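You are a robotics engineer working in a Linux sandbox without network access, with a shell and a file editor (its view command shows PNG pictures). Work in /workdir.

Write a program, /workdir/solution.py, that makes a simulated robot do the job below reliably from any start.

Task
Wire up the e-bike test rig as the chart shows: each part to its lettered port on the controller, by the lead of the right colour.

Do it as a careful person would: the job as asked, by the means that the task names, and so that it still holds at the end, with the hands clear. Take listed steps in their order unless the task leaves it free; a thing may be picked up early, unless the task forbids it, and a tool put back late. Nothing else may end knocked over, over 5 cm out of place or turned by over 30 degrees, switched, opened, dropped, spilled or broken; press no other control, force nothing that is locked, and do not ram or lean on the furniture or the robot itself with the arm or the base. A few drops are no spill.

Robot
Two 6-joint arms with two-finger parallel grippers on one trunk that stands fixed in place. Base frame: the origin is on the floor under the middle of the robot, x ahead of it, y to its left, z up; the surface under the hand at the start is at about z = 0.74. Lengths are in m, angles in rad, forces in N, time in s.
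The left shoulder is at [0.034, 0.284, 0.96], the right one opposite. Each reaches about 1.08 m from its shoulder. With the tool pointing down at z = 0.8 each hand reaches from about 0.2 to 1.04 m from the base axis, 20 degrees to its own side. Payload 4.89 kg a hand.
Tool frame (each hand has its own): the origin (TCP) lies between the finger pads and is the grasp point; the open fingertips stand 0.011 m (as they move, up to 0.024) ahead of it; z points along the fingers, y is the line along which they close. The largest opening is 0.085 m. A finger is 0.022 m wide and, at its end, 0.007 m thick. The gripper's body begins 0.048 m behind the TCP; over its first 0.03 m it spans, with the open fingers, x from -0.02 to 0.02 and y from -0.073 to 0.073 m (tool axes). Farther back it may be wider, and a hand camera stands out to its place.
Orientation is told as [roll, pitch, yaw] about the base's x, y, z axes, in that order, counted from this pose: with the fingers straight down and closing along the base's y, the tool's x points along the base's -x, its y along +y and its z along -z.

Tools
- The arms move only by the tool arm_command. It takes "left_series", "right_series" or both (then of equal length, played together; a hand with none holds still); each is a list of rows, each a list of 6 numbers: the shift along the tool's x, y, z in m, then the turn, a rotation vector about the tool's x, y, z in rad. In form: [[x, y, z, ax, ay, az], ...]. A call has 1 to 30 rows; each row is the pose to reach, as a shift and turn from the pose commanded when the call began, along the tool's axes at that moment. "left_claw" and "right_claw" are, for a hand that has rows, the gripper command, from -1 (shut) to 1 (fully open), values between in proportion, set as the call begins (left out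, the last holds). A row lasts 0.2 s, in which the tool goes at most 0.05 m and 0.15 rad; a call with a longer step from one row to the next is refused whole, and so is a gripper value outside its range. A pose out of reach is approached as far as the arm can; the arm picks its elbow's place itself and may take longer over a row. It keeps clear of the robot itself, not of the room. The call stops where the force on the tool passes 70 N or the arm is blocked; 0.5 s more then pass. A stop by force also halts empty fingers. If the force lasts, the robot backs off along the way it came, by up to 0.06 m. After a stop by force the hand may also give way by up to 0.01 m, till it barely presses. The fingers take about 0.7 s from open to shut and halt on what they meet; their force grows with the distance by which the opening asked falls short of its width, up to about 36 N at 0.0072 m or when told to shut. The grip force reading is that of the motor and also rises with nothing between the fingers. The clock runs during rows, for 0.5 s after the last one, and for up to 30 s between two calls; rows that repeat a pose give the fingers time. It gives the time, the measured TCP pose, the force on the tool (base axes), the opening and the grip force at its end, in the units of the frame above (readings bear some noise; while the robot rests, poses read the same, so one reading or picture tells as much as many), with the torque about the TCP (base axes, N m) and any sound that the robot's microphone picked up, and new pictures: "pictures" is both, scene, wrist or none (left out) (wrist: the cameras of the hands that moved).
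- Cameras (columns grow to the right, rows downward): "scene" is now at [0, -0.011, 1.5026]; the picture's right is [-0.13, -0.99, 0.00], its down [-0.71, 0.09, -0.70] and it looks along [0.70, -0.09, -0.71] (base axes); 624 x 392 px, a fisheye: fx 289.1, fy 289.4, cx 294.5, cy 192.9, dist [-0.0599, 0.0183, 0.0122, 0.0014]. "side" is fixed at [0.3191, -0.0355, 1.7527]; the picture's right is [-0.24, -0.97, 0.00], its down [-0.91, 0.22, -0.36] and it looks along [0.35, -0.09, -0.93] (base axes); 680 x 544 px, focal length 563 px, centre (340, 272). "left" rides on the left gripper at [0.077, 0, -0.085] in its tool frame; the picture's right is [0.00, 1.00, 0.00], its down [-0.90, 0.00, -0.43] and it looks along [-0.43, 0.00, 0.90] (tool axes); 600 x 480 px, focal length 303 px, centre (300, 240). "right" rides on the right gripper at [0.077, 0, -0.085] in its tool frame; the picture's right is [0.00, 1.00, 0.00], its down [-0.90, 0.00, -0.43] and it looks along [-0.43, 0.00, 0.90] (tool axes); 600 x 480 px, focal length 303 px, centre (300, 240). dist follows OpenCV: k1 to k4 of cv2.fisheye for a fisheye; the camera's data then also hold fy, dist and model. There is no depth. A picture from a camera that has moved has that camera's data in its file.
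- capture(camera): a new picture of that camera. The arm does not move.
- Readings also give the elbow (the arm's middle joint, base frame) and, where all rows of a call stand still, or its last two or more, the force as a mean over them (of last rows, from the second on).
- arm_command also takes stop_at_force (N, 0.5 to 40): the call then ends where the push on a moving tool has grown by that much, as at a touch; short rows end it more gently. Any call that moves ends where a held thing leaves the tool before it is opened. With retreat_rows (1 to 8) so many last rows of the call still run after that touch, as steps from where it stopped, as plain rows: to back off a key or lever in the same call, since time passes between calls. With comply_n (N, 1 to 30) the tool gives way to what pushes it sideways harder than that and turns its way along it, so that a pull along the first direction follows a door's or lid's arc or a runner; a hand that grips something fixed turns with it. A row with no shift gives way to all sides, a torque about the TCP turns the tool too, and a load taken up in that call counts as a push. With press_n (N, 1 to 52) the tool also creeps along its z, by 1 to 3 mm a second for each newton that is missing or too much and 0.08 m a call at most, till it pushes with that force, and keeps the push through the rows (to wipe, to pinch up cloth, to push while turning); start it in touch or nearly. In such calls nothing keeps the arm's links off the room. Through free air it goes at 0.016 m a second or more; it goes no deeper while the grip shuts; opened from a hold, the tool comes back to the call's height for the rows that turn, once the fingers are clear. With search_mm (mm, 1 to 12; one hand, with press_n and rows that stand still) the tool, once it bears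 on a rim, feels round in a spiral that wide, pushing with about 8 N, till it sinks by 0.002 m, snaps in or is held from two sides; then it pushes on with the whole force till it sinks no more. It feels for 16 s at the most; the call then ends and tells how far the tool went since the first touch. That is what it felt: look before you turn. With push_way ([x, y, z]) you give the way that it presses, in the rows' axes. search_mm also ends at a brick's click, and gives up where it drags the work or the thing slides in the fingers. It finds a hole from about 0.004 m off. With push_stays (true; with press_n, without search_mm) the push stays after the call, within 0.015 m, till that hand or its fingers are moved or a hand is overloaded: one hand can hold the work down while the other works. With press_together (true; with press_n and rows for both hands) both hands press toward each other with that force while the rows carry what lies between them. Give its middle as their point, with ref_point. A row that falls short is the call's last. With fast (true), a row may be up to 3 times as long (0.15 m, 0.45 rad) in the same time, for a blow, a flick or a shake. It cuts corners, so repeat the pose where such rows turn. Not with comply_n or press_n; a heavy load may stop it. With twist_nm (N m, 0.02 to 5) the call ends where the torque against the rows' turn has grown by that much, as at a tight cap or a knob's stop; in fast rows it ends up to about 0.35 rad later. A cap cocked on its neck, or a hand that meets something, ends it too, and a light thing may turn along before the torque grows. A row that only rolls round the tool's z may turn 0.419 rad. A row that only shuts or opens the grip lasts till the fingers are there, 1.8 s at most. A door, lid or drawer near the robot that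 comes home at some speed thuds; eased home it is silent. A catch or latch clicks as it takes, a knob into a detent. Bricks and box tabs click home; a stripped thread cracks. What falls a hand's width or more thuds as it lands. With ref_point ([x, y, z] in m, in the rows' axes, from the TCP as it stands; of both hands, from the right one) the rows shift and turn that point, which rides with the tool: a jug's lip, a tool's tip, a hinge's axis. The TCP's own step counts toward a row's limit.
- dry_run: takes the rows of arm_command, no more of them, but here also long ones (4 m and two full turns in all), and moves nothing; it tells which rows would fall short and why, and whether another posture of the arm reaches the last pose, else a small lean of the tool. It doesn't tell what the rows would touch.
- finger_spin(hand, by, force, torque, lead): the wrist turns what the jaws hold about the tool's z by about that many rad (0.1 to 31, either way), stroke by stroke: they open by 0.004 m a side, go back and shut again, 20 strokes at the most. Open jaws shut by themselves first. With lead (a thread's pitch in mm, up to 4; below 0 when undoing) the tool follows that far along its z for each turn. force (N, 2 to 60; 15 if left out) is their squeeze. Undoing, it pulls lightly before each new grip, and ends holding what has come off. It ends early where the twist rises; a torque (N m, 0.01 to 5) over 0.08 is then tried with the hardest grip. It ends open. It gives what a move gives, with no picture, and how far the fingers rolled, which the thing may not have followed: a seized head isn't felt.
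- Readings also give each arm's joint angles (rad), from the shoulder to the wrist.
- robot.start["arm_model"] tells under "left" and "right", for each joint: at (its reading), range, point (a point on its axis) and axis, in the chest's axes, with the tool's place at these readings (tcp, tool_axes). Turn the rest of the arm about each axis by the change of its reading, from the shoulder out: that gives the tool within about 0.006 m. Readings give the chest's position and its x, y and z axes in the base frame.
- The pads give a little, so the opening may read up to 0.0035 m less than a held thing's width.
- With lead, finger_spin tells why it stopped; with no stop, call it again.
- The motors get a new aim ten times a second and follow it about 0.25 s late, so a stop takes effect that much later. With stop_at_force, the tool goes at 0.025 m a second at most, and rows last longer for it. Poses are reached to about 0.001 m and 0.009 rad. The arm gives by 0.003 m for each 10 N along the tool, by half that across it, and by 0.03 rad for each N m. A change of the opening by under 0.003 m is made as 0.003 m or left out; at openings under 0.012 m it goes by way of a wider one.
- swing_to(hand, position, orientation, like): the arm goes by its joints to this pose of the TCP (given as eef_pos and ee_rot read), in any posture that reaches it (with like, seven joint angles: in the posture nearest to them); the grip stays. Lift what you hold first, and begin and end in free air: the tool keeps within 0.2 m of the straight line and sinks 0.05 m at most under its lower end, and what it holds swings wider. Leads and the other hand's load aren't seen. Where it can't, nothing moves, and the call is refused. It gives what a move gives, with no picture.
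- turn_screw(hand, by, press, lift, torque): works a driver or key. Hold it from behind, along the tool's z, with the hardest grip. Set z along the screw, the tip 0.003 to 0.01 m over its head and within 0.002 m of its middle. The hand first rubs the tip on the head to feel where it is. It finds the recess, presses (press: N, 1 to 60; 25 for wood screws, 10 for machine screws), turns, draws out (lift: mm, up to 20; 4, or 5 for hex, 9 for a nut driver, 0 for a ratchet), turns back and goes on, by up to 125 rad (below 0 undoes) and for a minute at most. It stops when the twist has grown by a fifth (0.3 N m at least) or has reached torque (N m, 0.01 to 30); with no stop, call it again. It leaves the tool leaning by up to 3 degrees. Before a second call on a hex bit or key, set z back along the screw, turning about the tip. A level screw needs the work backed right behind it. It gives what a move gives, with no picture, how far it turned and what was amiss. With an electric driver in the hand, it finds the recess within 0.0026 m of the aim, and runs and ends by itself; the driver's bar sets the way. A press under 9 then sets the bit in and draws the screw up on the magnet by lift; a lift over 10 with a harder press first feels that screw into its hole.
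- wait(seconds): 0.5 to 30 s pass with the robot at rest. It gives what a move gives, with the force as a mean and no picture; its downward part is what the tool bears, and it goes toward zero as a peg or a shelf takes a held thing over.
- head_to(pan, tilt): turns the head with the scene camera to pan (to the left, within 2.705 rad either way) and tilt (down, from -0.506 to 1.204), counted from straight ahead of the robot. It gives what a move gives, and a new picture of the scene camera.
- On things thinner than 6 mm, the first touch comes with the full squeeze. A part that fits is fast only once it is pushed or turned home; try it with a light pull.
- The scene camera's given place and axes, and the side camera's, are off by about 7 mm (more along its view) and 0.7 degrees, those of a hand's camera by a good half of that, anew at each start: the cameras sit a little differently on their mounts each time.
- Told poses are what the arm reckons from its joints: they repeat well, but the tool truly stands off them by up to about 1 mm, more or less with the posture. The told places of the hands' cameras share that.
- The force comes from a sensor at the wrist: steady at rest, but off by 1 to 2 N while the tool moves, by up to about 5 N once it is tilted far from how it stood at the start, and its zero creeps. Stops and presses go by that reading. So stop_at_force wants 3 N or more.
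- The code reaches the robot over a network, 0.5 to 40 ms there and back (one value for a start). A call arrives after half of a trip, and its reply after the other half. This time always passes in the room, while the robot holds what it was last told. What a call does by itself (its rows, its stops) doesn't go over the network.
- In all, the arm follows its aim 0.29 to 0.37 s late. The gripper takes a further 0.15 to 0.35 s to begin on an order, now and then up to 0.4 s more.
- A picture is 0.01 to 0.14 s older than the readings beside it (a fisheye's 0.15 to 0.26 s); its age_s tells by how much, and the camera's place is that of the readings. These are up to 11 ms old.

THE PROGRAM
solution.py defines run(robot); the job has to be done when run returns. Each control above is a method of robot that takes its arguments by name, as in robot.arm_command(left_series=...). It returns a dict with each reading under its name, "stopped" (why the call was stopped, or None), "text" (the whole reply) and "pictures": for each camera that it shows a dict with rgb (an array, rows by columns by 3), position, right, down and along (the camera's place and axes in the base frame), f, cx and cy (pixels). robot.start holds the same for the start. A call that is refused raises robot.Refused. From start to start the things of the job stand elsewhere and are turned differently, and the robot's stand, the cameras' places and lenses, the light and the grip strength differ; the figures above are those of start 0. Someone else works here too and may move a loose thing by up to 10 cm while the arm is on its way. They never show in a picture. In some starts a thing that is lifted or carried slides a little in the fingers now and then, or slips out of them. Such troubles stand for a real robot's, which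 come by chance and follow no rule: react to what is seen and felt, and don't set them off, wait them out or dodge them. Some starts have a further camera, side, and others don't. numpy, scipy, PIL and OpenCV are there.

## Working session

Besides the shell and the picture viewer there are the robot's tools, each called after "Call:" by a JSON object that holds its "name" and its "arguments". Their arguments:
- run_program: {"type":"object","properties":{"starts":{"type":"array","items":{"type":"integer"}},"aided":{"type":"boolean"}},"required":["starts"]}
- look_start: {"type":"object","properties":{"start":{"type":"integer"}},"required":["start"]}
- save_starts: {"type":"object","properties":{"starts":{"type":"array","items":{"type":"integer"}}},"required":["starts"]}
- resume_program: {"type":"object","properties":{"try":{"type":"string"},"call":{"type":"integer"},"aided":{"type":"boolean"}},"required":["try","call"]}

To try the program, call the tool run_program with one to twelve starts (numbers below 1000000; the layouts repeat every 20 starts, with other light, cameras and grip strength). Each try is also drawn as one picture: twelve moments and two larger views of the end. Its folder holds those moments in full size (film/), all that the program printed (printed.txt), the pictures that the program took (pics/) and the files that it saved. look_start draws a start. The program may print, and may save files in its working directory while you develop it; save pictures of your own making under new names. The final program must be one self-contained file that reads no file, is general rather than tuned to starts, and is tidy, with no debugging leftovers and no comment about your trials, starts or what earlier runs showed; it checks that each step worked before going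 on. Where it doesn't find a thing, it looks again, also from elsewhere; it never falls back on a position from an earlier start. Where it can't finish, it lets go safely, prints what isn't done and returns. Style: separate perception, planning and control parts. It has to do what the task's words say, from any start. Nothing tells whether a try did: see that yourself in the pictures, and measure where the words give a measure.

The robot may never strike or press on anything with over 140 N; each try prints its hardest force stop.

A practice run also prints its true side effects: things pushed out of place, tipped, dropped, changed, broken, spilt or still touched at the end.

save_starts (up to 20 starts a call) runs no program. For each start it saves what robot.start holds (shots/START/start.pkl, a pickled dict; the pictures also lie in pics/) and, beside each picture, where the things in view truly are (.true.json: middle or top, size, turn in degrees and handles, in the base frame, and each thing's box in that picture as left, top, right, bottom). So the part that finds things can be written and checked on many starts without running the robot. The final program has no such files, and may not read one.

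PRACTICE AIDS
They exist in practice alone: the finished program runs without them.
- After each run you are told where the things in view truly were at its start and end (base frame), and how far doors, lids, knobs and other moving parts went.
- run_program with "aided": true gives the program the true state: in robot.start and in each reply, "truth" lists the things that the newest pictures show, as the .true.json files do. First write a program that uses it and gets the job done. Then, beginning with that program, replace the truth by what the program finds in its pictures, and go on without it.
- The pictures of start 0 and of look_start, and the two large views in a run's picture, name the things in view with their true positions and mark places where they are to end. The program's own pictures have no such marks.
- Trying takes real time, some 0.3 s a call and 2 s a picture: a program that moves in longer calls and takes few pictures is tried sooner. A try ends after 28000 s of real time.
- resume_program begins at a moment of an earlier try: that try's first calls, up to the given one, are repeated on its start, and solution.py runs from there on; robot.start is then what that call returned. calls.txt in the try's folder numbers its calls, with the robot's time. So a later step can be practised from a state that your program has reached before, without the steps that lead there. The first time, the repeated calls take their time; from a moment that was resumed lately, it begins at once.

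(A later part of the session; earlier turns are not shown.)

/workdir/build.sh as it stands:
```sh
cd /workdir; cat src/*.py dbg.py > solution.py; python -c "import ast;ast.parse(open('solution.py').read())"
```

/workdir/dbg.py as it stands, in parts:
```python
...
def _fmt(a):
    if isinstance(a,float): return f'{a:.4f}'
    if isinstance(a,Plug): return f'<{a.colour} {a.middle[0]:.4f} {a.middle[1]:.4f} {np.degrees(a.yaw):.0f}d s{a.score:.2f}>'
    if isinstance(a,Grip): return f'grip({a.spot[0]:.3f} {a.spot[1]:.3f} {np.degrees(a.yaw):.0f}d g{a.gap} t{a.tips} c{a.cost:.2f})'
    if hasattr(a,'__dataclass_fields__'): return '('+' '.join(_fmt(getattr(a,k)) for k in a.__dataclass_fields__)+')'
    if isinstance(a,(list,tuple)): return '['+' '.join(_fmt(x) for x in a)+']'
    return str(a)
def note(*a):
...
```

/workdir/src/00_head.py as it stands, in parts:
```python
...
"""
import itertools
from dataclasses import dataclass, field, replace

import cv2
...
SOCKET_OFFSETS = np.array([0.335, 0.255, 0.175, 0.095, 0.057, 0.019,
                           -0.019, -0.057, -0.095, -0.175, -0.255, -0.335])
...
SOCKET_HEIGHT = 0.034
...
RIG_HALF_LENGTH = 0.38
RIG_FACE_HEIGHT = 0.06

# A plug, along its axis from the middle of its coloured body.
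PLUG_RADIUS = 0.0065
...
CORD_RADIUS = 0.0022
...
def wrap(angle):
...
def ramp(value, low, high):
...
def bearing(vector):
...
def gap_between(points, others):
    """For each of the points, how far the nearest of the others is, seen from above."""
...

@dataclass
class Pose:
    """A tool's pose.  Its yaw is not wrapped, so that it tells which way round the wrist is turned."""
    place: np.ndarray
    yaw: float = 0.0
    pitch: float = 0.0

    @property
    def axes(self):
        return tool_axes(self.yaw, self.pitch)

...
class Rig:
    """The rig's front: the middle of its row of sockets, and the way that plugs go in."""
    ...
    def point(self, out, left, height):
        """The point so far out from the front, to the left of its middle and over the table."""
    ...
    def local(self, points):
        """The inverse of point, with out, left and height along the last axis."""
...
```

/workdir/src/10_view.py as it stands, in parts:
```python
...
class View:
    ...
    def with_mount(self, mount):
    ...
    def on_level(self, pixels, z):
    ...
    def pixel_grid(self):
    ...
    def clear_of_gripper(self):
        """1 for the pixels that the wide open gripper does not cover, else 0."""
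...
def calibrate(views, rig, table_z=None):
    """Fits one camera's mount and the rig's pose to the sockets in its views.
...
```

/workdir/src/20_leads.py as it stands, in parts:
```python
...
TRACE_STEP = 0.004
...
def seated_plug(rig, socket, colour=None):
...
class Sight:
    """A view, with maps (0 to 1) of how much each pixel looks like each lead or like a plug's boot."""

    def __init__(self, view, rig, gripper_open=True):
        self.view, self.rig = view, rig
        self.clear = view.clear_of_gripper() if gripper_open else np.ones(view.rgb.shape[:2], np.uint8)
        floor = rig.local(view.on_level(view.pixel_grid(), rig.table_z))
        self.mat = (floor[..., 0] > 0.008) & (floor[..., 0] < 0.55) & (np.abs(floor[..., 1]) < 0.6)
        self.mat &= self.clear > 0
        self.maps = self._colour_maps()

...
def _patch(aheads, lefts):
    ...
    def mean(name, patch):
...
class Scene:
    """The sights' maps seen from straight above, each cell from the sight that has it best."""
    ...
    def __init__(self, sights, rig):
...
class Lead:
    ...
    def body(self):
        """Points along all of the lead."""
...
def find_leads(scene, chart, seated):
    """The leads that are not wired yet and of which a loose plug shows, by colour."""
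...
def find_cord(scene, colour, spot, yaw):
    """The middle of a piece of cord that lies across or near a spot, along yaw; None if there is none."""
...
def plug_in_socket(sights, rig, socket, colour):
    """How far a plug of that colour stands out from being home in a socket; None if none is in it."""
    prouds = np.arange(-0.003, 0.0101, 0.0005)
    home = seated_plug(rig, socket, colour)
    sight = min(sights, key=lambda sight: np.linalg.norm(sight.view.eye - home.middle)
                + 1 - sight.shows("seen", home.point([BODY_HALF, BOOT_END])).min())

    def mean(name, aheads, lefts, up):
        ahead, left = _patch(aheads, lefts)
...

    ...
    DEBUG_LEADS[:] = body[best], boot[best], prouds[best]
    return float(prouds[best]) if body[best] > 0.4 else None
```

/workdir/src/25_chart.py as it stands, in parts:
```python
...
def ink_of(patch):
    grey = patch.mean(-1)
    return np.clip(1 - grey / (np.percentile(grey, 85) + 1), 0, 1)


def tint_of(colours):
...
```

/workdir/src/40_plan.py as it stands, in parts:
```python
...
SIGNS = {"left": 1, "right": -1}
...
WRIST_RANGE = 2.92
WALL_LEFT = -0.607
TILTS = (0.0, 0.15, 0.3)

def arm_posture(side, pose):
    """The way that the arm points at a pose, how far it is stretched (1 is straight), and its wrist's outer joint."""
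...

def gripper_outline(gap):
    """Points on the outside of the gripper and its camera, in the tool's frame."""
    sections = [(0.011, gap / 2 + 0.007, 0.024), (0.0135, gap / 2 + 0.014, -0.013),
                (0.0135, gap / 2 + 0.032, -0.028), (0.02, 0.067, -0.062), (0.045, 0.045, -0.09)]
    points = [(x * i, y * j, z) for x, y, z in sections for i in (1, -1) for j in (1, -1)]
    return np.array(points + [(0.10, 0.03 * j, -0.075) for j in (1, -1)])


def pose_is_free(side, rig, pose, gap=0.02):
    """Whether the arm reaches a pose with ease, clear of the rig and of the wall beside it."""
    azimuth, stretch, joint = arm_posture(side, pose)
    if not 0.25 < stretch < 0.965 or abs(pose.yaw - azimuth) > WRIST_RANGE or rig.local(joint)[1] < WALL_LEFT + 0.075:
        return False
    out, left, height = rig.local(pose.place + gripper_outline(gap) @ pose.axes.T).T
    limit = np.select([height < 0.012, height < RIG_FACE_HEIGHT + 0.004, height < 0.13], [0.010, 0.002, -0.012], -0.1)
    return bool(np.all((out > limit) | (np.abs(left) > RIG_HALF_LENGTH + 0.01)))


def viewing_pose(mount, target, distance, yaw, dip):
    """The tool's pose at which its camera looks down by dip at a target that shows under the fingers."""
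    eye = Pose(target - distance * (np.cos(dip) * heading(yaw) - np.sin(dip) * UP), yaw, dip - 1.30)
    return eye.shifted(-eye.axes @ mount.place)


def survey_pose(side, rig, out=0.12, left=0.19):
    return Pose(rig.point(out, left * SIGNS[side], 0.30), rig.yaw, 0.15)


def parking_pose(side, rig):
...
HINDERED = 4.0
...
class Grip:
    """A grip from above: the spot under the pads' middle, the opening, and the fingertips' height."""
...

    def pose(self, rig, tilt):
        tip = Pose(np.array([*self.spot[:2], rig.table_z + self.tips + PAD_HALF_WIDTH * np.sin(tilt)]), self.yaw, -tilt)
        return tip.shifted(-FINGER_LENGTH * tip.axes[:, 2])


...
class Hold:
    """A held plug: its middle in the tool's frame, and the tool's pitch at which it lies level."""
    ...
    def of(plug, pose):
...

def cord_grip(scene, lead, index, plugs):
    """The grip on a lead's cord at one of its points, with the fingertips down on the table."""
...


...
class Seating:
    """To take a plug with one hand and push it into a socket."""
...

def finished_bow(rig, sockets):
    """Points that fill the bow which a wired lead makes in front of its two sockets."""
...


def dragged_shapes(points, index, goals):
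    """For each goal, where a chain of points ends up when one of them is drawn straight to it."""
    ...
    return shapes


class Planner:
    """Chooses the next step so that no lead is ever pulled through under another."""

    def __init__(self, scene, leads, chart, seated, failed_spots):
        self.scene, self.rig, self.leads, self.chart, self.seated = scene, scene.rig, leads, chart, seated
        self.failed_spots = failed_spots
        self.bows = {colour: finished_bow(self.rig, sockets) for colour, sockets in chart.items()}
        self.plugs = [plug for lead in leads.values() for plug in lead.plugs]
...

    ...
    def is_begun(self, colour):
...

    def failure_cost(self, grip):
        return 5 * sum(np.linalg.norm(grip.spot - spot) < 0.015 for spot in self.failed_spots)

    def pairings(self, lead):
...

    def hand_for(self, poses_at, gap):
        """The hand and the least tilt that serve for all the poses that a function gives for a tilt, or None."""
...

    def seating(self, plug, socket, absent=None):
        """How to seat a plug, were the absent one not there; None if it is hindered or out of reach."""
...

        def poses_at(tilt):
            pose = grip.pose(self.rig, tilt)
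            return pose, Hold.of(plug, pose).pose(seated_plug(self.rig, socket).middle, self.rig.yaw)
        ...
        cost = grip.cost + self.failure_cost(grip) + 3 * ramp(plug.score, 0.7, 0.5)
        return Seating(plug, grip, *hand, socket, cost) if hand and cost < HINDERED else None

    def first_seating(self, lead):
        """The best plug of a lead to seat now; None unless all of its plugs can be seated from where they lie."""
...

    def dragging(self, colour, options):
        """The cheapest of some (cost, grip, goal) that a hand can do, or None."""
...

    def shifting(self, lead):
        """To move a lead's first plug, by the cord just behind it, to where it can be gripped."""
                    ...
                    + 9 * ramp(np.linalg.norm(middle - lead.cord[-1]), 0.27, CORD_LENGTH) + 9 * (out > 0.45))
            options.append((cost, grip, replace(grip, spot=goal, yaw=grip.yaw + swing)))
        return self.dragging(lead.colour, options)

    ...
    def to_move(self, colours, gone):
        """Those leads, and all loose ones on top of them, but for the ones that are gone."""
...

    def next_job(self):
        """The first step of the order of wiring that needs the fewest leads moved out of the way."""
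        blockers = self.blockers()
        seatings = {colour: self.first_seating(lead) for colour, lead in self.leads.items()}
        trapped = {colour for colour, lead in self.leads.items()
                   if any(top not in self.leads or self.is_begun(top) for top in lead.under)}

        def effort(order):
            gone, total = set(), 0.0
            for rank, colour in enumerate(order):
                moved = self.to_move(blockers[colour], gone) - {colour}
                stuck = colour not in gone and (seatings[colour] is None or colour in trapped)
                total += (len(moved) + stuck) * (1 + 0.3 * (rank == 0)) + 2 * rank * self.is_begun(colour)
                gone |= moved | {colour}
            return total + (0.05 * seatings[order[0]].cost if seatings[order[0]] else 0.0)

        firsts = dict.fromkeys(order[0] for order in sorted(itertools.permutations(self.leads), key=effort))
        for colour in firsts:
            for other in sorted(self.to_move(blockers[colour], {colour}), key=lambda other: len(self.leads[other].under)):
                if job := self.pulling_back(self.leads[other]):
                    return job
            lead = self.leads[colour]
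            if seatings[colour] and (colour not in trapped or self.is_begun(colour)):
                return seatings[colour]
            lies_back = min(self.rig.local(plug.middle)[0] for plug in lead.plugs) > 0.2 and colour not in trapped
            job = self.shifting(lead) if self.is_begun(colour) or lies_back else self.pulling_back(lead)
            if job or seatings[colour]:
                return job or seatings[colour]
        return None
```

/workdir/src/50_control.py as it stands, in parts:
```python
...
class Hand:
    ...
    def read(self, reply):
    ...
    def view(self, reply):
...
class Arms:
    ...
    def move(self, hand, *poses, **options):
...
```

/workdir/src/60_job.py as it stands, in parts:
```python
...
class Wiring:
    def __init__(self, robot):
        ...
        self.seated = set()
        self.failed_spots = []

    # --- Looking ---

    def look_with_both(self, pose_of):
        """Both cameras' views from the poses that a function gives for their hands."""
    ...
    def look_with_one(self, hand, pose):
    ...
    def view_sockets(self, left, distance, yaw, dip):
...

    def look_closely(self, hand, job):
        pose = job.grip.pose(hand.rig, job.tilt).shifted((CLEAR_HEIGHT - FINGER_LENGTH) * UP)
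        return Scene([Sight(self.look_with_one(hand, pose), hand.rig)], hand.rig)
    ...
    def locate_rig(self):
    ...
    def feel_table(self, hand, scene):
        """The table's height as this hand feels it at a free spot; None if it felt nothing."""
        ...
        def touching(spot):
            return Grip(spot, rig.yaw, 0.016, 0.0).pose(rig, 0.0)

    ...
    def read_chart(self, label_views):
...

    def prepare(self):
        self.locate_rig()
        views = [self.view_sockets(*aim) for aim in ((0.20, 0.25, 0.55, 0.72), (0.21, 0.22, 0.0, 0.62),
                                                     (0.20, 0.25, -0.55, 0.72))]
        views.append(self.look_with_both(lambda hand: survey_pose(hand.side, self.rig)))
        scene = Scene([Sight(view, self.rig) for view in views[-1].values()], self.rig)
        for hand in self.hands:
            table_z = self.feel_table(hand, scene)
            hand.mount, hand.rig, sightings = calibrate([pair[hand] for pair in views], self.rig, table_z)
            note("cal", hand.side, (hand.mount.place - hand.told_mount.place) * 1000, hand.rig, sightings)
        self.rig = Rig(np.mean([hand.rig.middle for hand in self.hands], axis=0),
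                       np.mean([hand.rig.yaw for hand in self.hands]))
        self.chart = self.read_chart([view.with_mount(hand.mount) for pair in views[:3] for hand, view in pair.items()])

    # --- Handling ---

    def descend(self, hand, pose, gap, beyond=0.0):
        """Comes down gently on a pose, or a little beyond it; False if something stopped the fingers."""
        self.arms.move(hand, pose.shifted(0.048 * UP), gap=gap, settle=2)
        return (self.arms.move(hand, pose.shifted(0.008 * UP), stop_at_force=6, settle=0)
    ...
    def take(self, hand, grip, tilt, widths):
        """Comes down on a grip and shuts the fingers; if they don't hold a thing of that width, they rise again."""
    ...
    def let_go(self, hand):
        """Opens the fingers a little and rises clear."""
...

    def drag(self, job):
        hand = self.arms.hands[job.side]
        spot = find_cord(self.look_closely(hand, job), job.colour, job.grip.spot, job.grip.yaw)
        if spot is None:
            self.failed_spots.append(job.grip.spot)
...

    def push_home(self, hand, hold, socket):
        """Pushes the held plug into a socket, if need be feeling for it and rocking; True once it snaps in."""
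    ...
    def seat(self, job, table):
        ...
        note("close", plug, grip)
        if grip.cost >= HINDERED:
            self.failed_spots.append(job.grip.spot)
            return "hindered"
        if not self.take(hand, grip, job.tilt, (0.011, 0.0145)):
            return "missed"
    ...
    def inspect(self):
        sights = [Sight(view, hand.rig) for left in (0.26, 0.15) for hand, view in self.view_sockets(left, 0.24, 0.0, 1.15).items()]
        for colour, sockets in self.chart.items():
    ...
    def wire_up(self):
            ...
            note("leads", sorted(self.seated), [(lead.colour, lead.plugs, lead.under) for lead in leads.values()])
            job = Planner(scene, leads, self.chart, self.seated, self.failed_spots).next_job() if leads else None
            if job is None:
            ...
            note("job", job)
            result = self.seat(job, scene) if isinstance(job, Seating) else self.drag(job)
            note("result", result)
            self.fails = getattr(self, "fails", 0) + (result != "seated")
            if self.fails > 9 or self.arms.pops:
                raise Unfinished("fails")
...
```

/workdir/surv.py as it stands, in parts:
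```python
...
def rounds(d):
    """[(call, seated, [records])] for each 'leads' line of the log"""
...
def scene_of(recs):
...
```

View /workdir/v/a.png

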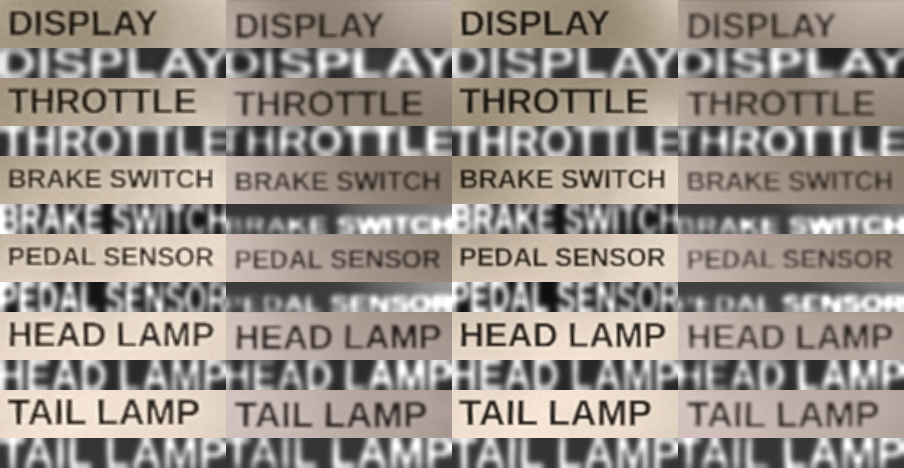

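```bash
cd /workdir; cp -r src src_v2; python - <<'EOF'
import re
def sub(f,a,b):
    s=open(f).read(); assert s.count(a)==1,(f,a,s.count(a)); open(f,'w').write(s.replace(a,b))
def between(f,a,b,new):
    s=open(f).read(); i=s.index(a); j=s.index(b,i) if b else len(s); open(f,'w').write(s[:i]+new+s[j:])

sub('src/25_chart.py','''    grey = patch.mean(-1)
    return np.clip(1 - grey / (np.percentile(grey, 85) + 1), 0, 1)
''','''    grey = patch.mean(-1)
    paper = ndimage.grey_closing(cv2.GaussianBlur(grey, (0, 0), 1.0), 19, mode="nearest")
    return np.clip(1 - grey / (cv2.GaussianBlur(paper, (0, 0), 5.0) + 1), 0, 1)
''')
sub('src/00_head.py','RIG_FACE_HEIGHT = 0.06\n','RIG_FACE_HEIGHT = 0.06\nPADDLE_LEFT, PADDLE_HEIGHT = 0.255, 0.085  # The throttle\'s paddle sticks out past the front.\n')

f='src/40_plan.py'
sub(f,'TILTS = (0.0, 0.15, 0.3)','TILTS = (0.0, 0.12, 0.21, 0.3)')
between(f,'def gripper_outline','def viewing_pose','''def gripper_outline(gap):
    """Points on the outside of the gripper and its camera, in the tool's frame."""
    sections = [(0.011, gap / 2 + 0.007, 0.024), (0.0135, gap / 2 + 0.014, -0.013),
                (0.0195, gap / 2 + 0.032, -0.024), (0.02, 0.067, -0.062), (0.045, 0.045, -0.09)]
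    points = [(x * i, y * j, z) for x, y, z in sections for i in (1, -1) for j in (1, 0.5, 0, -0.5, -1)]
    return np.array(points + [(0.10, 0.03 * j, -0.075) for j in (1, -1)])


def pose_is_free(side, rig, pose, gap=0.02):
    """Whether the arm reaches a pose with ease, clear of the rig and of the wall beside it."""
    azimuth, stretch, joint = arm_posture(side, pose)
    if not 0.25 < stretch < 0.965 or abs(pose.yaw - azimuth) > WRIST_RANGE or rig.local(joint)[1] < WALL_LEFT + 0.075:
        return False
    out, left, height = rig.local(pose.place + gripper_outline(gap) @ pose.axes.T).T
    at_paddle = (np.abs(left - PADDLE_LEFT) < 0.022) & (np.abs(height - PADDLE_HEIGHT) < 0.022)
    limit = np.select([height < 0.012, at_paddle, height < RIG_FACE_HEIGHT + 0.004, height < 0.13],
                      [0.010, 0.0075, 0.002, -0.012], -0.1)
    return bool(np.all((out > limit) | (np.abs(left) > RIG_HALF_LENGTH + 0.01)))


def hand_for(rig, poses, gap, sides=tuple(SIGNS)):
    """The handier of the hands for which all of some poses are free, or None."""
    left = np.mean([rig.local(pose.place)[1] for pose in poses])
    return next((side for side in sorted(sides, key=lambda side: -left * SIGNS[side])
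                 if all(pose_is_free(side, rig, pose, gap) for pose in poses)), None)


''')
sub(f,'    def pose(self, rig, tilt):\n','    def pose(self, rig, tilt=0.0):\n')
sub(f,'def cord_grip(scene','''def seating_hand(rig, plug, grip, socket, sides=tuple(SIGNS)):
    """The hand, and its least tilt, that can both take a plug by a grip and push it into a socket; or None."""
    for tilt in TILTS:
        pose = grip.pose(rig, tilt)
        pushing = Hold.of(plug, pose).pose(seated_plug(rig, socket).middle, rig.yaw)
        if side := hand_for(rig, [pose, pushing], grip.gap, sides):
            return side, tilt
    return None


def cord_grip(scene''')
between(f,'@dataclass\nclass Dragging','def finished_bow','''@dataclass
class Moving:
    """To take a lead by its cord with one hand, and to carry that grip along a path."""
    colour: str
    grip: Grip
    path: list
    side: str


''')
between(f,'def dragged_shapes','class Planner','''def carrying_path(grip, goal, height):
    return [replace(grip, tips=height), replace(goal, tips=height), replace(goal, tips=0.003)]


def peeling_path(grip, plugs, leg):
    """Lifts a lead toward its plugs, which so drag nothing along, till its longer leg hangs free."""
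    return [replace(grip, spot=grip.spot + share * (plugs - grip.spot), tips=height)
            for share, height in ((0.04, 0.2 * leg), (0.35, 0.66 * leg), (0.8, leg), (0.85, leg + 0.055))]


def laying_path(goal, way, leg):
    """Sets a hanging lead down, plugs first, so that it lies from the goal along a way."""
    return [replace(goal, spot=goal.spot + ahead * way, tips=height)
            for ahead, height in ((leg + 0.02, leg + 0.055), (leg - 0.02, leg + 0.01), (0.58 * leg, 0.8 * leg),
                                  (0.17 * leg, 0.42 * leg), (0.005, 0.1 * leg), (0.0, 0.003))]


''')
sub(f,'''    def __init__(self, scene, leads, chart, seated, failed_spots):
        self.scene, self.rig, self.leads, self.chart, self.seated = scene, scene.rig, leads, chart, seated
        self.failed_spots = failed_spots
''','''    def __init__(self, scene, leads, chart, seated, failed_spots, moves):
        self.scene, self.rig, self.leads, self.chart, self.seated = scene, scene.rig, leads, chart, seated
        self.failed_spots, self.moves = failed_spots, moves
''')
sub(f,'''    def failure_cost(self, grip):
        return 5 * sum(np.linalg.norm(grip.spot - spot) < 0.015 for spot in self.failed_spots)
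''','''    def is_trapped(self, lead):
        """Whether it lies under a lead that can't be lifted off it."""
        return any(top not in self.leads or self.is_begun(top) for top in lead.under)

    def failure_cost(self, spot, radius=0.015):
        return 5 * sum(np.linalg.norm(spot - failed) < radius for failed in self.failed_spots)
''')
between(f,'    def hand_for(self','    def seating(self','')
between(f,'''
        def poses_at(tilt):''','        return Seating(plug','''        hand = seating_hand(self.rig, plug, grip, socket)
        cost = grip.cost + self.failure_cost(grip.spot) + 3 * ramp(plug.score, 0.7, 0.5)
''')
between(f,'    def dragging(self','    def shifting(self','''    def moving(self, colour, options):
        """The cheapest of some (cost, grip, path) that a hand can do, or None."""
        for _, grip, path in sorted(options, key=lambda option: option[0]):
            for flip in (0.0, -np.pi * np.sign(grip.yaw)):
                grips = [replace(each, yaw=each.yaw + flip) for each in (grip, *path)]
                if side := hand_for(self.rig, [each.pose(self.rig) for each in grips], grip.gap):
                    return Moving(colour, grips[0], grips[1:], side)
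        return None

    def cord_grips(self, lead, wanted, count):
        """The best grips, with their points' numbers, on a lead's cord near the wanted point."""
        grips = [(cord_grip(self.scene, lead, index, self.plugs), index) for index in range(4, len(lead.cord) - 4, 2)]
        for grip, index in grips:
            grip.cost += self.failure_cost(grip.spot) + 20 * TRACE_STEP * abs(index - wanted)
            grip.cost += 9 * (hand_for(self.rig, [grip.pose(self.rig)], grip.gap) is None)
        return sorted(grips, key=lambda pair: pair[0].cost)[:count]

    def laying_out(self, lead):
        """To lay a loose lead out straight, facing the rig, where no other lead lies or will lie."""
        rig, options, trapped = self.rig, [], self.is_trapped(lead)
        others = np.concatenate([other.body for other in self.leads.values() if other is not lead] + [[rig.middle]])
        bows = np.concatenate([bow for colour, bow in self.bows.items() if colour != lead.colour])
        plugs = (lead.plugs[0].middle + lead.cord[-1]) / 2
        for grip, index in self.cord_grips(lead, len(lead.cord) // 2, 2):
            leg = TRACE_STEP * max(index, len(lead.cord) - index)
            side_on = rig.yaw + np.pi / 2 * np.sign(wrap(grip.yaw - bearing(plugs - grip.spot)))
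            aheads, lefts = _patch(np.arange(0, leg + 0.035, 0.01), np.linspace(-0.04, 0.04, 5))
            wanted_left = rig.local(grip.spot)[1] if trapped else SOCKET_OFFSETS[list(self.chart[lead.colour])].mean()
            for out, left in itertools.product(np.arange(0.37, 0.495, 0.02), np.arange(-0.38, 0.47, 0.02)):
                lane = rig.point(out - aheads, left + lefts, 0 * lefts)
                goal = replace(grip, spot=rig.point(out, left, CORD_RADIUS), yaw=grip.yaw + wrap(side_on - grip.yaw))
                cost = (grip.cost + 4 * ramp(gap_between(lane, bows).min(), 0.04, 0.005)
                        + 4 * ramp(gap_between(lane, others).min(), 0.03, 0.0) + 4 * out + 3 * abs(left - wanted_left)
                        + 0.2 * self.failure_cost(goal.spot + leg * rig.inward, 0.06))
                options.append((cost, grip, carrying_path(grip, goal, 0.02) if trapped else
                                peeling_path(grip, plugs, leg) + laying_path(goal, rig.inward, leg)))
        return self.moving(lead.colour, options)

''')
sub(f,'''            options.append((cost, grip, replace(grip, spot=goal, yaw=grip.yaw + swing)))
        return self.dragging(lead.colour, options)''','''            options.append((cost, grip, carrying_path(grip, replace(grip, spot=goal, yaw=grip.yaw + swing), 0.04)))
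        return self.moving(lead.colour, options)''')
between(f,'    def next_job(self)',None,'''    def next_job(self):
        """The first step of the order of wiring that needs the fewest leads moved out of the way."""
        blockers = self.blockers()
        seatings = {colour: self.first_seating(lead) for colour, lead in self.leads.items()}
        stuck = {colour for colour, lead in self.leads.items() if seatings[colour] is None
                 or (self.is_trapped(lead) and not self.is_begun(colour) and self.moves[colour] < MAX_MOVES)}

        def effort(order):
            gone, total = set(), 0.0
            for rank, colour in enumerate(order):
                moved = self.to_move(blockers[colour], gone) | ({colour} & stuck - gone)
                total += len(moved) * (1 + 0.3 * (rank == 0)) + 2 * rank * self.is_begun(colour)
                gone |= moved | {colour}
            return total + (0.05 * seatings[order[0]].cost if seatings[order[0]] else 0.0)

        for colour in dict.fromkeys(order[0] for order in sorted(itertools.permutations(self.leads), key=effort)):
            for other in sorted(self.to_move(blockers[colour], set()), key=lambda other: len(self.leads[other].under)):
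                if self.moves[other] < MAX_MOVES and (job := self.laying_out(self.leads[other])):
                    return job
            ways = [self.laying_out, self.shifting][::-1 if self.moves[colour] % 2 else 1]
            for way in ([self.shifting] if self.is_begun(colour) else ways) if colour in stuck else []:
                if job := way(self.leads[colour]):
                    return job
            if seatings[colour]:
                return seatings[colour]
        return None

''')
sub(f,'@dataclass\nclass Seating:','MAX_MOVES = 4\n\n\n@dataclass\nclass Seating:')
sub('src/00_head.py','import itertools\n','import itertools\nfrom collections import Counter\n')

f='src/20_leads.py'
sub(f,'''    def __init__(self, view, rig, gripper_open=True):
        self.view, self.rig = view, rig
        self.clear = view.clear_of_gripper() if gripper_open else np.ones(view.rgb.shape[:2], np.uint8)
        floor = rig.local(view.on_level(view.pixel_grid(), rig.table_z))
''','''    def __init__(self, view, rig, level=0.0):
        self.view = view
        self.clear = view.clear_of_gripper()
        floor = rig.local(view.on_level(view.pixel_grid(), rig.table_z + level))
''')
sub(f,'if body[best] > 0.4 else None','if body[best] > 0.35 and boot[best] > 0.35 else None')

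f='src/60_job.py'
sub(f,'        self.failed_spots = []\n','        self.failed_spots = []\n        self.moves = Counter()\n')
sub(f,'''    def look_closely(self, hand, job):
        pose = job.grip.pose(hand.rig, job.tilt).shifted''','''    def look_closely(self, hand, grip, tilt=0.0):
        pose = grip.pose(hand.rig, tilt).shifted''')
sub(f,'self.look_closely(hand, job)\n','self.look_closely(hand, job.grip, job.tilt)\n')
sub(f,'Grip(spot, rig.yaw, 0.016, 0.0).pose(rig, 0.0)','Grip(spot, rig.yaw, 0.016, 0.0).pose(rig)')
between(f,'    def prepare(self)','    # --- Handling','''    def prepare(self):
        self.locate_rig()
        pairs = [self.view_sockets(*aim) for aim in ((0.20, 0.25, 0.55, 0.72), (0.21, 0.22, 0.0, 0.62),
                                                     (0.20, 0.25, -0.55, 0.72))]
        above = self.look_with_both(lambda hand: survey_pose(hand.side, self.rig))
        scene = Scene([Sight(view, self.rig) for view in above.values()], self.rig)
        label_views = []
        for hand in self.hands:
            views = [pair[hand] for pair in pairs]
            views.append(self.look_with_one(hand, viewing_pose(hand.mount, self.rig.middle, 0.21, self.rig.yaw, 0.62)))
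            table_z = self.feel_table(hand, scene)
            hand.mount, hand.rig, sightings = calibrate(views + [above[hand]], self.rig, table_z)
            note("cal", hand.side, (hand.mount.place - hand.told_mount.place) * 1000, hand.rig, sightings)
            label_views += [view.with_mount(hand.mount) for view in views]
        self.rig = Rig(np.mean([hand.rig.middle for hand in self.hands], axis=0),
                       np.mean([hand.rig.yaw for hand in self.hands]))
        self.chart = self.read_chart(label_views)

''')
between(f,'    def drag(self','    def push_home','''    def move_lead(self, job):
        hand = self.arms.hands[job.side]
        self.moves[job.colour] += 1
        spot = find_cord(self.look_closely(hand, job.grip), job.colour, job.grip.spot, job.grip.yaw)
        if spot is None:
            self.failed_spots.append(job.grip.spot)
            return "gone"
        if not self.take(hand, replace(job.grip, spot=spot), 0.0, (0.001, 0.0065)):
            return "missed"
        done = self.arms.move(hand, *(grip.pose(hand.rig) for grip in job.path), stride=0.02)
        note("laid", done, hand.gap, hand.rig.local(hand.tcp))
        self.let_go(hand)
        return "dragged"

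''')
sub(f,'''        if grip.cost >= HINDERED:
            self.failed_spots.append(job.grip.spot)
            return "hindered"
        if not self.take(hand, grip, job.tilt, (0.011, 0.0145)):''','''        _, tilt = seating_hand(rig, plug, grip, job.socket, [job.side]) or (None, None)
        if grip.cost >= HINDERED or tilt is None:
            self.failed_spots.append(job.grip.spot)
            return "hindered"
        if not self.take(hand, grip, tilt, (0.011, 0.0145)):''')
sub(f,'Sight(view, hand.rig) for left in (0.26, 0.15)','Sight(view, hand.rig, SOCKET_HEIGHT + PLUG_RADIUS) for left in (0.26, 0.15)')
sub(f,'self.seated, self.failed_spots).next_job()','self.seated, self.failed_spots, self.moves).next_job()')
sub(f,'else self.drag(job)','else self.move_lead(job)')
sub('dbg.py',"    if hasattr(a,'__dataclass","    if isinstance(a,Moving): return f'move {a.colour} {a.side} {_fmt(a.grip)} {len(a.path)} to {_fmt(a.path[-1])}'\n    if hasattr(a,'__dataclass")
EOF
cat t_chart.py; python t_chart2.py; python t_chart.py 2>&1 | tail -22 | cut -c1-150
```

```text
from lib import *
import time
want={'green':(0,4),'yellow':(1,3),'red':(2,6),'blue':(5,9),'white':(8,10),'purple':(7,11)}
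for s in range(20,40):
    (L,rig),(R,_)=cviews(s,'left'),cviews(s,'right')
    t=time.time(); o=[]
    for V in (L,R):
        r=read_chart(V[2],[L[1],R[1],L[3],R[3]],rig); o+=[r==want,np.round(DEBUG_LEADS,3)]
    print(s,*o,f'{time.time()-t:.1f}')
[0.95 0.91 0.87 0.83 0.85 0.89]
[0.94 0.91 0.89 0.86 0.86 0.89]
[0.96 0.91 0.87 0.82 0.85 0.88]
[0.94 0.92 0.89 0.82 0.88 0.88]
20 False [1.351 0.    0.486 0.    0.   ] False [ 1.317  0.     0.369 -0.002  0.   ] 1.0
21 True [1.295 0.73  0.456 0.    0.   ] True [1.259 0.85  0.439 0.002 0.   ] 0.7
22 True [1.342 0.705 0.416 0.    0.   ] True [ 1.317  0.807  0.461 -0.002  0.   ] 1.0
23 True [1.171 0.55  0.251 0.    0.   ] True [1.3   0.625 0.285 0.004 0.   ] 0.6
24 False [1.353 0.    0.444 0.    0.   ] False [1.214 0.    0.334 0.    0.002] 0.8
25 False [ 1.378  0.     0.309 -0.002  0.   ] False [1.332 0.    0.332 0.002 0.   ] 0.7
26 True [1.378 0.773 0.362 0.    0.   ] True [1.322 0.755 0.286 0.002 0.   ] 0.7
27 False [1.325 0.    0.    0.    0.   ] False [1.063 0.    0.    0.002 0.   ] 0.8
28 False [1.37  0.    0.371 0.    0.   ] False [ 1.322  0.     0.362 -0.004  0.   ] 1.1
29 True [1.352 0.62  0.25  0.    0.   ] True [1.316 0.701 0.285 0.    0.   ] 1.2
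30 True [1.302 0.68  0.428 0.    0.002] True [1.266 0.786 0.4   0.    0.   ] 0.6
31 True [1.302 0.77  0.379 0.    0.   ] True [1.276 0.789 0.384 0.    0.   ] 1.0
32 True [1.349 0.315 0.432 0.    0.   ] True [1.302 0.344 0.377 0.    0.002] 1.2
33 True [1.335 0.679 0.501 0.    0.   ] True [1.34  0.735 0.482 0.004 0.   ] 0.6
34 True [1.285 0.824 0.462 0.    0.   ] True [1.286 0.805 0.343 0.006 0.002] 0.8
35 True [1.328 0.623 0.324 0.    0.   ] True [ 1.313  0.609  0.325 -0.002  0.   ] 0.7
36 True [1.361 0.408 0.419 0.    0.   ] True [1.342 0.418 0.352 0.    0.   ] 1.2
37 True [1.342 0.48  0.307 0.    0.   ] True [1.326 0.583 0.287 0.006 0.   ] 1.2
38 False [1.358 0.623 0.034 0.    0.002] True [1.338 0.709 0.401 0.004 0.   ] 1.0
39 True [1.183 0.77  0.39  0.    0.   ] True [1.214 0.696 0.306 0.002 0.   ] 1.0
```

```bash
cd /workdir; sed -i 's/self.fails > 9/self.fails > 14/' src/60_job.py; sh build.sh; cat > t_plan.py <<'EOF'
from surv import *
import time
CH={'green': (0, 4), 'yellow': (1, 3), 'red': (2, 6), 'blue': (5, 9), 'white': (8, 10), 'purple': (7, 11)}
exec(open('dbg.py').read().split('def note')[0])
def plan(d,k,moves=None):
    c,se,recs=rounds(d)[k]; sc=scene_of(recs); t=time.time(); leads=find_leads(sc,CH,se); t1=time.time()
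    P=Planner(sc,leads,CH,se,[],moves or Counter()); job=P.next_job()
    print(c,_fmt(job),f'{t1-t:.1f} {time.time()-t1:.1f}s'); return sc,leads,P,job
if __name__=='__main__':
    for k in sys.argv[2:]: plan(sys.argv[1],int(k))
EOF
python t_plan.py runs/011_start42 0 2 8 9 10 15; python t_plan.py runs/011_start43 0 4
```

```text
28 move green left grip(0.471 0.396 54d g0.018 t0.0 c0.00) 10 to grip(0.324 0.160 90d g0.018 t0.003 c0.00) 1.9 1.6s
52 move green right grip(0.293 0.365 82d g0.018 t0.0 c0.00) 10 to grip(0.304 0.140 90d g0.018 t0.003 c0.00) 1.6 1.8s
124 move yellow left grip(0.474 0.004 -89d g0.018 t0.0 c0.00) 10 to grip(0.404 0.360 -90d g0.018 t0.003 c0.00) 1.4 1.2s
136 (<green 0.4034 0.2598 46d s0.95> grip(0.400 0.256 46d g0.026 t0.0047 c1.50) left 0.0000 0 3.8475) 1.3 0.1s
152 (<green 0.4762 0.2088 -81d s0.97> grip(0.475 0.214 -81d g0.026 t0.0018 c0.00) left 0.0000 4 0.0000) 1.0 0.1s
232 move purple right grip(0.495 -0.183 -49d g0.018 t0.0 c1.13) 10 to grip(0.324 -0.020 -90d g0.018 t0.003 c1.13) 0.5 1.5s
19 move white right grip(0.409 -0.199 71d g0.018 t0.0 c0.00) 10 to grip(0.402 -0.378 90d g0.018 t0.003 c0.00) 1.6 1.6s
67 (<purple 0.6478 -0.0740 28d s0.97> grip(0.643 -0.076 28d g0.026 t0.0018 c0.00) right 0.0000 7 0.0000) 1.0 0.1s
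```

Call:
{"name": "run_program", "arguments": {"starts": [42,46,47,48,49,50,51,52]}}

```text
start 42: the program ran to its end; ended at 594 s after 275 calls; force stops 0; side effects: none; picture: runs/013_start42/film.png
truly, at the start (base frame, m): green lead middle [0.537, 0.35, 0.744]; green plug middle [0.65, 0.31, 0.746], turned -124.0 degrees; green plug middle [0.615, 0.259, 0.747], turned -123.0 degrees; yellow lead middle [0.552, 0.01, 0.743]; yellow plug middle [0.667, 0.044, 0.746], turned -88.0 degrees; yellow plug middle [0.669, -0.016, 0.746], turned -88.0 degrees; red lead middle [0.611, 0.253, 0.743]; red plug middle [0.727, 0.227, 0.746], turned -117.0 degrees; red plug middle [0.699, 0.173, 0.746], turned -117.0 degrees; blue lead middle [0.57, -0.176, 0.743]; blue plug middle [0.689, -0.185, 0.746], turned -110.0 degrees; blue plug middle [0.668, -0.241, 0.746], turned -101.0 degrees; white lead middle [0.606, -0.333, 0.743]; white plug middle [0.722, -0.307, 0.746], turned -92.0 degrees; white plug middle [0.72, -0.367, 0.746], turned -92.0 degrees; purple lead middle [0.561, -0.14, 0.744]
truly, at the end (base frame, m): green lead middle [0.672, 0.177, 0.76]; green plug middle [0.762, 0.315, 0.774], turned -90.0 degrees; green plug middle [0.762, 0.037, 0.774], turned -90.0 degrees; yellow lead middle [0.652, 0.155, 0.754]; yellow plug middle [0.761, 0.235, 0.774], turned -90.0 degrees; yellow plug middle [0.761, 0.075, 0.774], turned -90.0 degrees; red lead middle [0.721, 0.038, 0.759]; red plug middle [0.762, 0.155, 0.774], turned -90.0 degrees; red plug middle [0.762, -0.039, 0.774], turned -90.0 degrees; blue lead middle [0.655, -0.098, 0.758]; blue plug middle [0.762, -0.001, 0.774], turned -90.0 degrees; blue plug middle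 [0.762, -0.195, 0.774], turned -90.0 degrees; white lead middle [0.652, -0.194, 0.756]; white plug middle [0.762, -0.115, 0.774], turned -90.0 degrees; white plug middle [0.762, -0.275, 0.774], turned -90.0 degrees; purple lead middle [0.671, -0.214, 0.763]

start 46: the program ran to its end; ended at 235 s after 106 calls; force stops 0; side effects: rig yellow lead is still touched; picture: runs/013_start46/film.png
truly, at the start (base frame, m): green lead middle [0.545, 0.24, 0.743]; green plug middle [0.661, 0.267, 0.746], turned -91.0 degrees; green plug middle [0.659, 0.207, 0.746], turned -91.0 degrees; yellow lead middle [0.62, -0.026, 0.743]; yellow plug middle [0.733, 0.011, 0.746], turned -87.0 degrees; yellow plug middle [0.736, -0.049, 0.746], turned -87.0 degrees; red lead middle [0.677, 0.078, 0.743]; red plug middle [0.791, 0.111, 0.746], turned -89.0 degrees; red plug middle [0.793, 0.051, 0.746], turned -89.0 degrees; blue lead middle [0.588, -0.181, 0.743]; blue plug middle [0.698, -0.227, 0.746], turned -125.0 degrees; blue plug middle [0.662, -0.276, 0.746], turned -127.0 degrees; white lead middle [0.562, -0.382, 0.743]; white plug middle [0.68, -0.366, 0.746], turned -96.0 degrees; white plug middle [0.673, -0.425, 0.746], turned -96.0 degrees; purple lead middle [0.591, -0.14, 0.745]
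truly, at the end (base frame, m): green lead middle [0.67, 0.226, 0.75]; green plug middle [0.812, 0.265, 0.774], turned -90.0 degrees; green plug middle [0.719, 0.096, 0.747], turned -136.0 degrees; yellow lead middle [0.762, 0.005, 0.836]; yellow plug middle [0.759, 0.09, 0.752], turned -20.0 degrees; yellow plug middle [0.81, 0.025, 0.774], turned -89.0 degrees; red lead middle [0.427, 0.093, 0.743]; red plug middle [0.541, 0.136, 0.747], turned -91.0 degrees; red plug middle [0.542, 0.051, 0.747], turned -88.0 degrees; blue lead middle [0.588, -0.181, 0.743]; blue plug middle [0.698, -0.227, 0.746], turned -125.0 degrees; blue plug middle [0.662, -0.276, 0.746], turned -127.0 degrees; white lead middle [0.562, -0.382, 0.743]; white plug middle [0.68, -0.366, 0.746], turned -96.0 degrees; white plug middle [0.673, -0.425, 0.746], turned -96.0 degrees; purple lead middle [0.591, -0.14, 0.745]
Not done: fails.

start 47: the program ran to its end; ended at 526 s after 241 calls; force stops 0; side effects: none; picture: runs/013_start47/film.png
truly, at the start (base frame, m): green lead middle [0.688, 0.34, 0.743]; green plug middle [0.807, 0.339, 0.746], turned -105.0 degrees; green plug middle [0.792, 0.281, 0.746], turned -105.0 degrees; yellow lead middle [0.673, 0.091, 0.743]; yellow plug middle [0.787, 0.059, 0.746], turned -120.0 degrees; yellow plug middle [0.757, 0.007, 0.746], turned -120.0 degrees; red lead middle [0.681, 0.187, 0.743]; red plug middle [0.798, 0.161, 0.746], turned -117.0 degrees; red plug middle [0.77, 0.107, 0.746], turned -117.0 degrees; blue lead middle [0.685, -0.27, 0.746]; blue plug middle [0.75, -0.172, 0.746], turned -46.0 degrees; blue plug middle [0.793, -0.213, 0.746], turned -54.0 degrees; white lead middle [0.69, -0.317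, 0.743]; white plug middle [0.815, -0.333, 0.746], turned -110.0 degrees; white plug middle [0.78, -0.383, 0.746], turned -105.0 degrees; purple lead middle [0.719, -0.103, 0.743]
truly, at the end (base frame, m): green lead middle [0.771, 0.176, 0.762]; green plug middle [0.861, 0.315, 0.774], turned -90.0 degrees; green plug middle [0.862, 0.037, 0.774], turned -90.0 degrees; yellow lead middle [0.752, 0.153, 0.756]; yellow plug middle [0.862, 0.235, 0.774], turned -89.0 degrees; yellow plug middle [0.862, 0.075, 0.774], turned -90.0 degrees; red lead middle [0.756, 0.06, 0.756]; red plug middle [0.862, 0.155, 0.774], turned -90.0 degrees; red plug middle [0.862, -0.039, 0.774], turned -90.0 degrees; blue lead middle [0.756, -0.098, 0.757]; blue plug middle [0.862, -0.001, 0.774], turned -90.0 degrees; blue plug middle [0.862, -0.195, 0.774], turned -90.0 degrees; white lead middle [0.776, -0.188, 0.762]; white plug middle [0.862, -0.115, 0.774], turned -90.0 degrees; white plug middle [0.862, -0.275, 0.774], turned -90.0 degrees; purple lead middle [0.775, -0.213, 0.762]

start 48: the program ran to its end; ended at 510 s after 242 calls; force stops 0; side effects: none; picture: runs/013_start48/film.png
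truly, at the start (base frame, m): green lead middle [0.597, 0.257, 0.743]; green plug middle [0.71, 0.295, 0.746], turned -86.0 degrees; green plug middle [0.714, 0.235, 0.746], turned -86.0 degrees; yellow lead middle [0.723, 0.028, 0.743]; yellow plug middle [0.819, 0.098, 0.746], turned -68.0 degrees; yellow plug middle [0.841, 0.042, 0.746], turned -68.0 degrees; red lead middle [0.705, 0.195, 0.743]; red plug middle [0.826, 0.213, 0.746], turned -105.0 degrees; red plug middle [0.811, 0.154, 0.746], turned -105.0 degrees; blue lead middle [0.661, -0.178, 0.744]; blue plug middle [0.782, -0.181, 0.746], turned -104.0 degrees; blue plug middle [0.762, -0.24, 0.746], turned -106.0 degrees; white lead middle [0.569, -0.322, 0.743]; white plug middle [0.679, -0.277, 0.746], turned -82.0 degrees; white plug middle [0.687, -0.336, 0.746], turned -82.0 degrees; purple lead middle [0.731, -0.167, 0.743]
truly, at the end (base frame, m): green lead middle [0.772, 0.176, 0.758]; green plug middle [0.862, 0.315, 0.774], turned -90.0 degrees; green plug middle [0.862, 0.037, 0.774], turned -90.0 degrees; yellow lead middle [0.752, 0.152, 0.758]; yellow plug middle [0.862, 0.235, 0.774], turned -90.0 degrees; yellow plug middle [0.862, 0.075, 0.774], turned -90.0 degrees; red lead middle [0.757, 0.05, 0.756]; red plug middle [0.862, 0.155, 0.774], turned -90.0 degrees; red plug middle [0.862, -0.039, 0.774], turned -90.0 degrees; blue lead middle [0.756, -0.099, 0.757]; blue plug middle [0.862, -0.001, 0.774], turned -90.0 degrees; blue plug middle [0.862, -0.195, 0.774], turned -90.0 degrees; white lead middle [0.752, -0.196, 0.757]; white plug middle [0.862, -0.115, 0.774], turned -90.0 degrees; white plug middle [0.862, -0.275, 0.774], turned -90.0 degrees; purple lead middle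 [0.772, -0.215, 0.757]

start 49: the program ran to its end; ended at 568 s after 261 calls; force stops 0; side effects: none; picture: runs/013_start49/film.png
truly, at the start (base frame, m): green lead middle [0.633, 0.294, 0.743]; green plug middle [0.731, 0.361, 0.746], turned -70.0 degrees; green plug middle [0.751, 0.305, 0.746], turned -70.0 degrees; yellow lead middle [0.562, 0.084, 0.743]; yellow plug middle [0.681, 0.095, 0.746], turned -99.0 degrees; yellow plug middle [0.671, 0.036, 0.746], turned -99.0 degrees; red lead middle [0.519, 0.196, 0.743]; red plug middle [0.638, 0.196, 0.746], turned -104.0 degrees; red plug middle [0.623, 0.138, 0.746], turned -104.0 degrees; blue lead middle [0.569, -0.134, 0.744]; blue plug middle [0.689, -0.156, 0.746], turned -115.0 degrees; blue plug middle [0.658, -0.21, 0.746], turned -111.0 degrees; white lead middle [0.62, -0.361, 0.743]; white plug middle [0.708, -0.281, 0.746], turned -62.0 degrees; white plug middle [0.736, -0.334, 0.746], turned -62.0 degrees; purple lead middle [0.541, -0.092, 0.743]
truly, at the end (base frame, m): green lead middle [0.671, 0.176, 0.761]; green plug middle [0.762, 0.315, 0.774], turned -90.0 degrees; green plug middle [0.762, 0.037, 0.774], turned -90.0 degrees; yellow lead middle [0.653, 0.157, 0.755]; yellow plug middle [0.762, 0.235, 0.774], turned -90.0 degrees; yellow plug middle [0.762, 0.075, 0.774], turned -90.0 degrees; red lead middle [0.656, 0.063, 0.759]; red plug middle [0.762, 0.155, 0.774], turned -90.0 degrees; red plug middle [0.762, -0.039, 0.774], turned -90.0 degrees; blue lead middle [0.656, -0.098, 0.758]; blue plug middle [0.762, -0.195, 0.774], turned 90.0 degrees; blue plug middle [0.762, -0.001, 0.775], turned 89.0 degrees; white lead middle [0.652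, -0.194, 0.757]; white plug middle [0.762, -0.115, 0.774], turned -90.0 degrees; white plug middle [0.762, -0.275, 0.774], turned -90.0 degrees; purple lead middle [0.671, -0.215, 0.762]

start 50: the program ran to its end; ended at 559 s after 254 calls; force stops 0; side effects: none; picture: runs/013_start50/film.png
truly, at the start (base frame, m): green lead middle [0.592, 0.205, 0.745]; green plug middle [0.656, 0.323, 0.747], turned -51.0 degrees; green plug middle [0.728, 0.183, 0.747], turned -80.0 degrees; yellow lead middle [0.577, -0.006, 0.744]; yellow plug middle [0.676, 0.061, 0.747], turned -67.0 degrees; yellow plug middle [0.695, 0.005, 0.746], turned -68.0 degrees; red lead middle [0.616, 0.148, 0.743]; red plug middle [0.734, 0.164, 0.746], turned -96.0 degrees; red plug middle [0.727, 0.103, 0.746], turned -99.0 degrees; blue lead middle [0.6, -0.209, 0.743]; blue plug middle [0.713, -0.171, 0.746], turned -86.0 degrees; blue plug middle [0.717, -0.231, 0.746], turned -86.0 degrees; white lead middle [0.606, -0.401, 0.743]; white plug middle [0.71, -0.343, 0.746], turned -76.0 degrees; white plug middle [0.725, -0.401, 0.746], turned -76.0 degrees; purple lead middle [0.628, -0.024, 0.744]
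truly, at the end (base frame, m): green lead middle [0.67, 0.173, 0.771]; green plug middle [0.762, 0.315, 0.774], turned -90.0 degrees; green plug middle [0.762, 0.037, 0.774], turned -90.0 degrees; yellow lead middle [0.68, 0.135, 0.767]; yellow plug middle [0.762, 0.235, 0.774], turned -90.0 degrees; yellow plug middle [0.762, 0.075, 0.774], turned -90.0 degrees; red lead middle [0.656, 0.051, 0.76]; red plug middle [0.762, 0.155, 0.774], turned -90.0 degrees; red plug middle [0.762, -0.039, 0.774], turned -90.0 degrees; blue lead middle [0.656, -0.097, 0.755]; blue plug middle [0.762, -0.001, 0.774], turned -90.0 degrees; blue plug middle [0.762, -0.195, 0.774], turned -90.0 degrees; white lead middle [0.678, -0.193, 0.762]; white plug middle [0.762, -0.115, 0.774], turned -90.0 degrees; white plug middle [0.762, -0.275, 0.774], turned -90.0 degrees; purple lead middle [0.672, -0.214, 0.758]

start 51: the program ran to its end; ended at 576 s after 266 calls; force stops 0; side effects: none; picture: runs/013_start51/film.png
truly, at the start (base frame, m): green lead middle [0.609, 0.306, 0.743]; green plug middle [0.728, 0.32, 0.746], turned -98.0 degrees; green plug middle [0.719, 0.261, 0.746], turned -98.0 degrees; yellow lead middle [0.598, 0.002, 0.743]; yellow plug middle [0.703, 0.058, 0.746], turned -77.0 degrees; yellow plug middle [0.717, -0.001, 0.746], turned -77.0 degrees; red lead middle [0.584, 0.129, 0.743]; red plug middle [0.694, 0.177, 0.746], turned -81.0 degrees; red plug middle [0.703, 0.118, 0.746], turned -81.0 degrees; blue lead middle [0.523, -0.151, 0.744]; blue plug middle [0.621, -0.095, 0.746], turned -76.0 degrees; blue plug middle [0.648, -0.145, 0.746], turned -79.0 degrees; white lead middle [0.628, -0.214, 0.743]; white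 plug middle [0.746, -0.175, 0.746], turned -101.0 degrees; white plug middle [0.735, -0.234, 0.746], turned -101.0 degrees; purple lead middle [0.619, -0.137, 0.743]
truly, at the end (base frame, m): green lead middle [0.672, 0.176, 0.758]; green plug middle [0.761, 0.315, 0.774], turned -90.0 degrees; green plug middle [0.762, 0.037, 0.774], turned -90.0 degrees; yellow lead middle [0.652, 0.154, 0.758]; yellow plug middle [0.762, 0.235, 0.774], turned -90.0 degrees; yellow plug middle [0.762, 0.075, 0.774], turned -90.0 degrees; red lead middle [0.656, 0.057, 0.755]; red plug middle [0.762, 0.155, 0.774], turned -90.0 degrees; red plug middle [0.762, -0.039, 0.774], turned -90.0 degrees; blue lead middle [0.655, -0.097, 0.758]; blue plug middle [0.761, -0.001, 0.774], turned -90.0 degrees; blue plug middle [0.762, -0.195, 0.774], turned -90.0 degrees; white lead middle [0.655, -0.209, 0.755]; white plug middle [0.762, -0.115, 0.774], turned -90.0 degrees; white plug middle [0.762, -0.275, 0.774], turned -90.0 degrees; purple lead middle [0.672, -0.216, 0.761]

start 52: the program ran to its end; ended at 531 s after 241 calls; force stops 0; side effects: none; picture: runs/013_start52/film.png
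truly, at the start (base frame, m): green lead middle [0.645, 0.381, 0.743]; green plug middle [0.758, 0.342, 0.746], turned -124.0 degrees; green plug middle [0.725, 0.292, 0.746], turned -124.0 degrees; yellow lead middle [0.725, 0.047, 0.743]; yellow plug middle [0.845, 0.051, 0.746], turned -104.0 degrees; yellow plug middle [0.831, -0.008, 0.746], turned -103.0 degrees; red lead middle [0.633, 0.097, 0.744]; red plug middle [0.735, 0.167, 0.746], turned -70.0 degrees; red plug middle [0.754, 0.089, 0.746], turned -77.0 degrees; blue lead middle [0.713, -0.259, 0.743]; blue plug middle [0.8, -0.178, 0.746], turned -61.0 degrees; blue plug middle [0.828, -0.231, 0.746], turned -61.0 degrees; white lead middle [0.654, -0.393, 0.743]; white plug middle [0.757, -0.333, 0.746], turned -74.0 degrees; white plug middle [0.773, -0.391, 0.746], turned -74.0 degrees; purple lead middle [0.726, -0.108, 0.743]
truly, at the end (base frame, m): green lead middle [0.771, 0.176, 0.76]; green plug middle [0.862, 0.315, 0.774], turned -90.0 degrees; green plug middle [0.862, 0.037, 0.774], turned -90.0 degrees; yellow lead middle [0.753, 0.157, 0.754]; yellow plug middle [0.862, 0.235, 0.773], turned -90.0 degrees; yellow plug middle [0.862, 0.075, 0.774], turned -90.0 degrees; red lead middle [0.756, 0.06, 0.757]; red plug middle [0.862, 0.155, 0.774], turned -90.0 degrees; red plug middle [0.862, -0.039, 0.774], turned -90.0 degrees; blue lead middle [0.756, -0.097, 0.756]; blue plug middle [0.862, -0.001, 0.774], turned -90.0 degrees; blue plug middle [0.862, -0.195, 0.774], turned -90.0 degrees; white lead middle [0.778, -0.187, 0.764]; white plug middle [0.862, -0.115, 0.774], turned -90.0 degrees; white plug middle [0.862, -0.275, 0.774], turned -90.0 degrees; purple lead middle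 [0.772, -0.213, 0.758]
```

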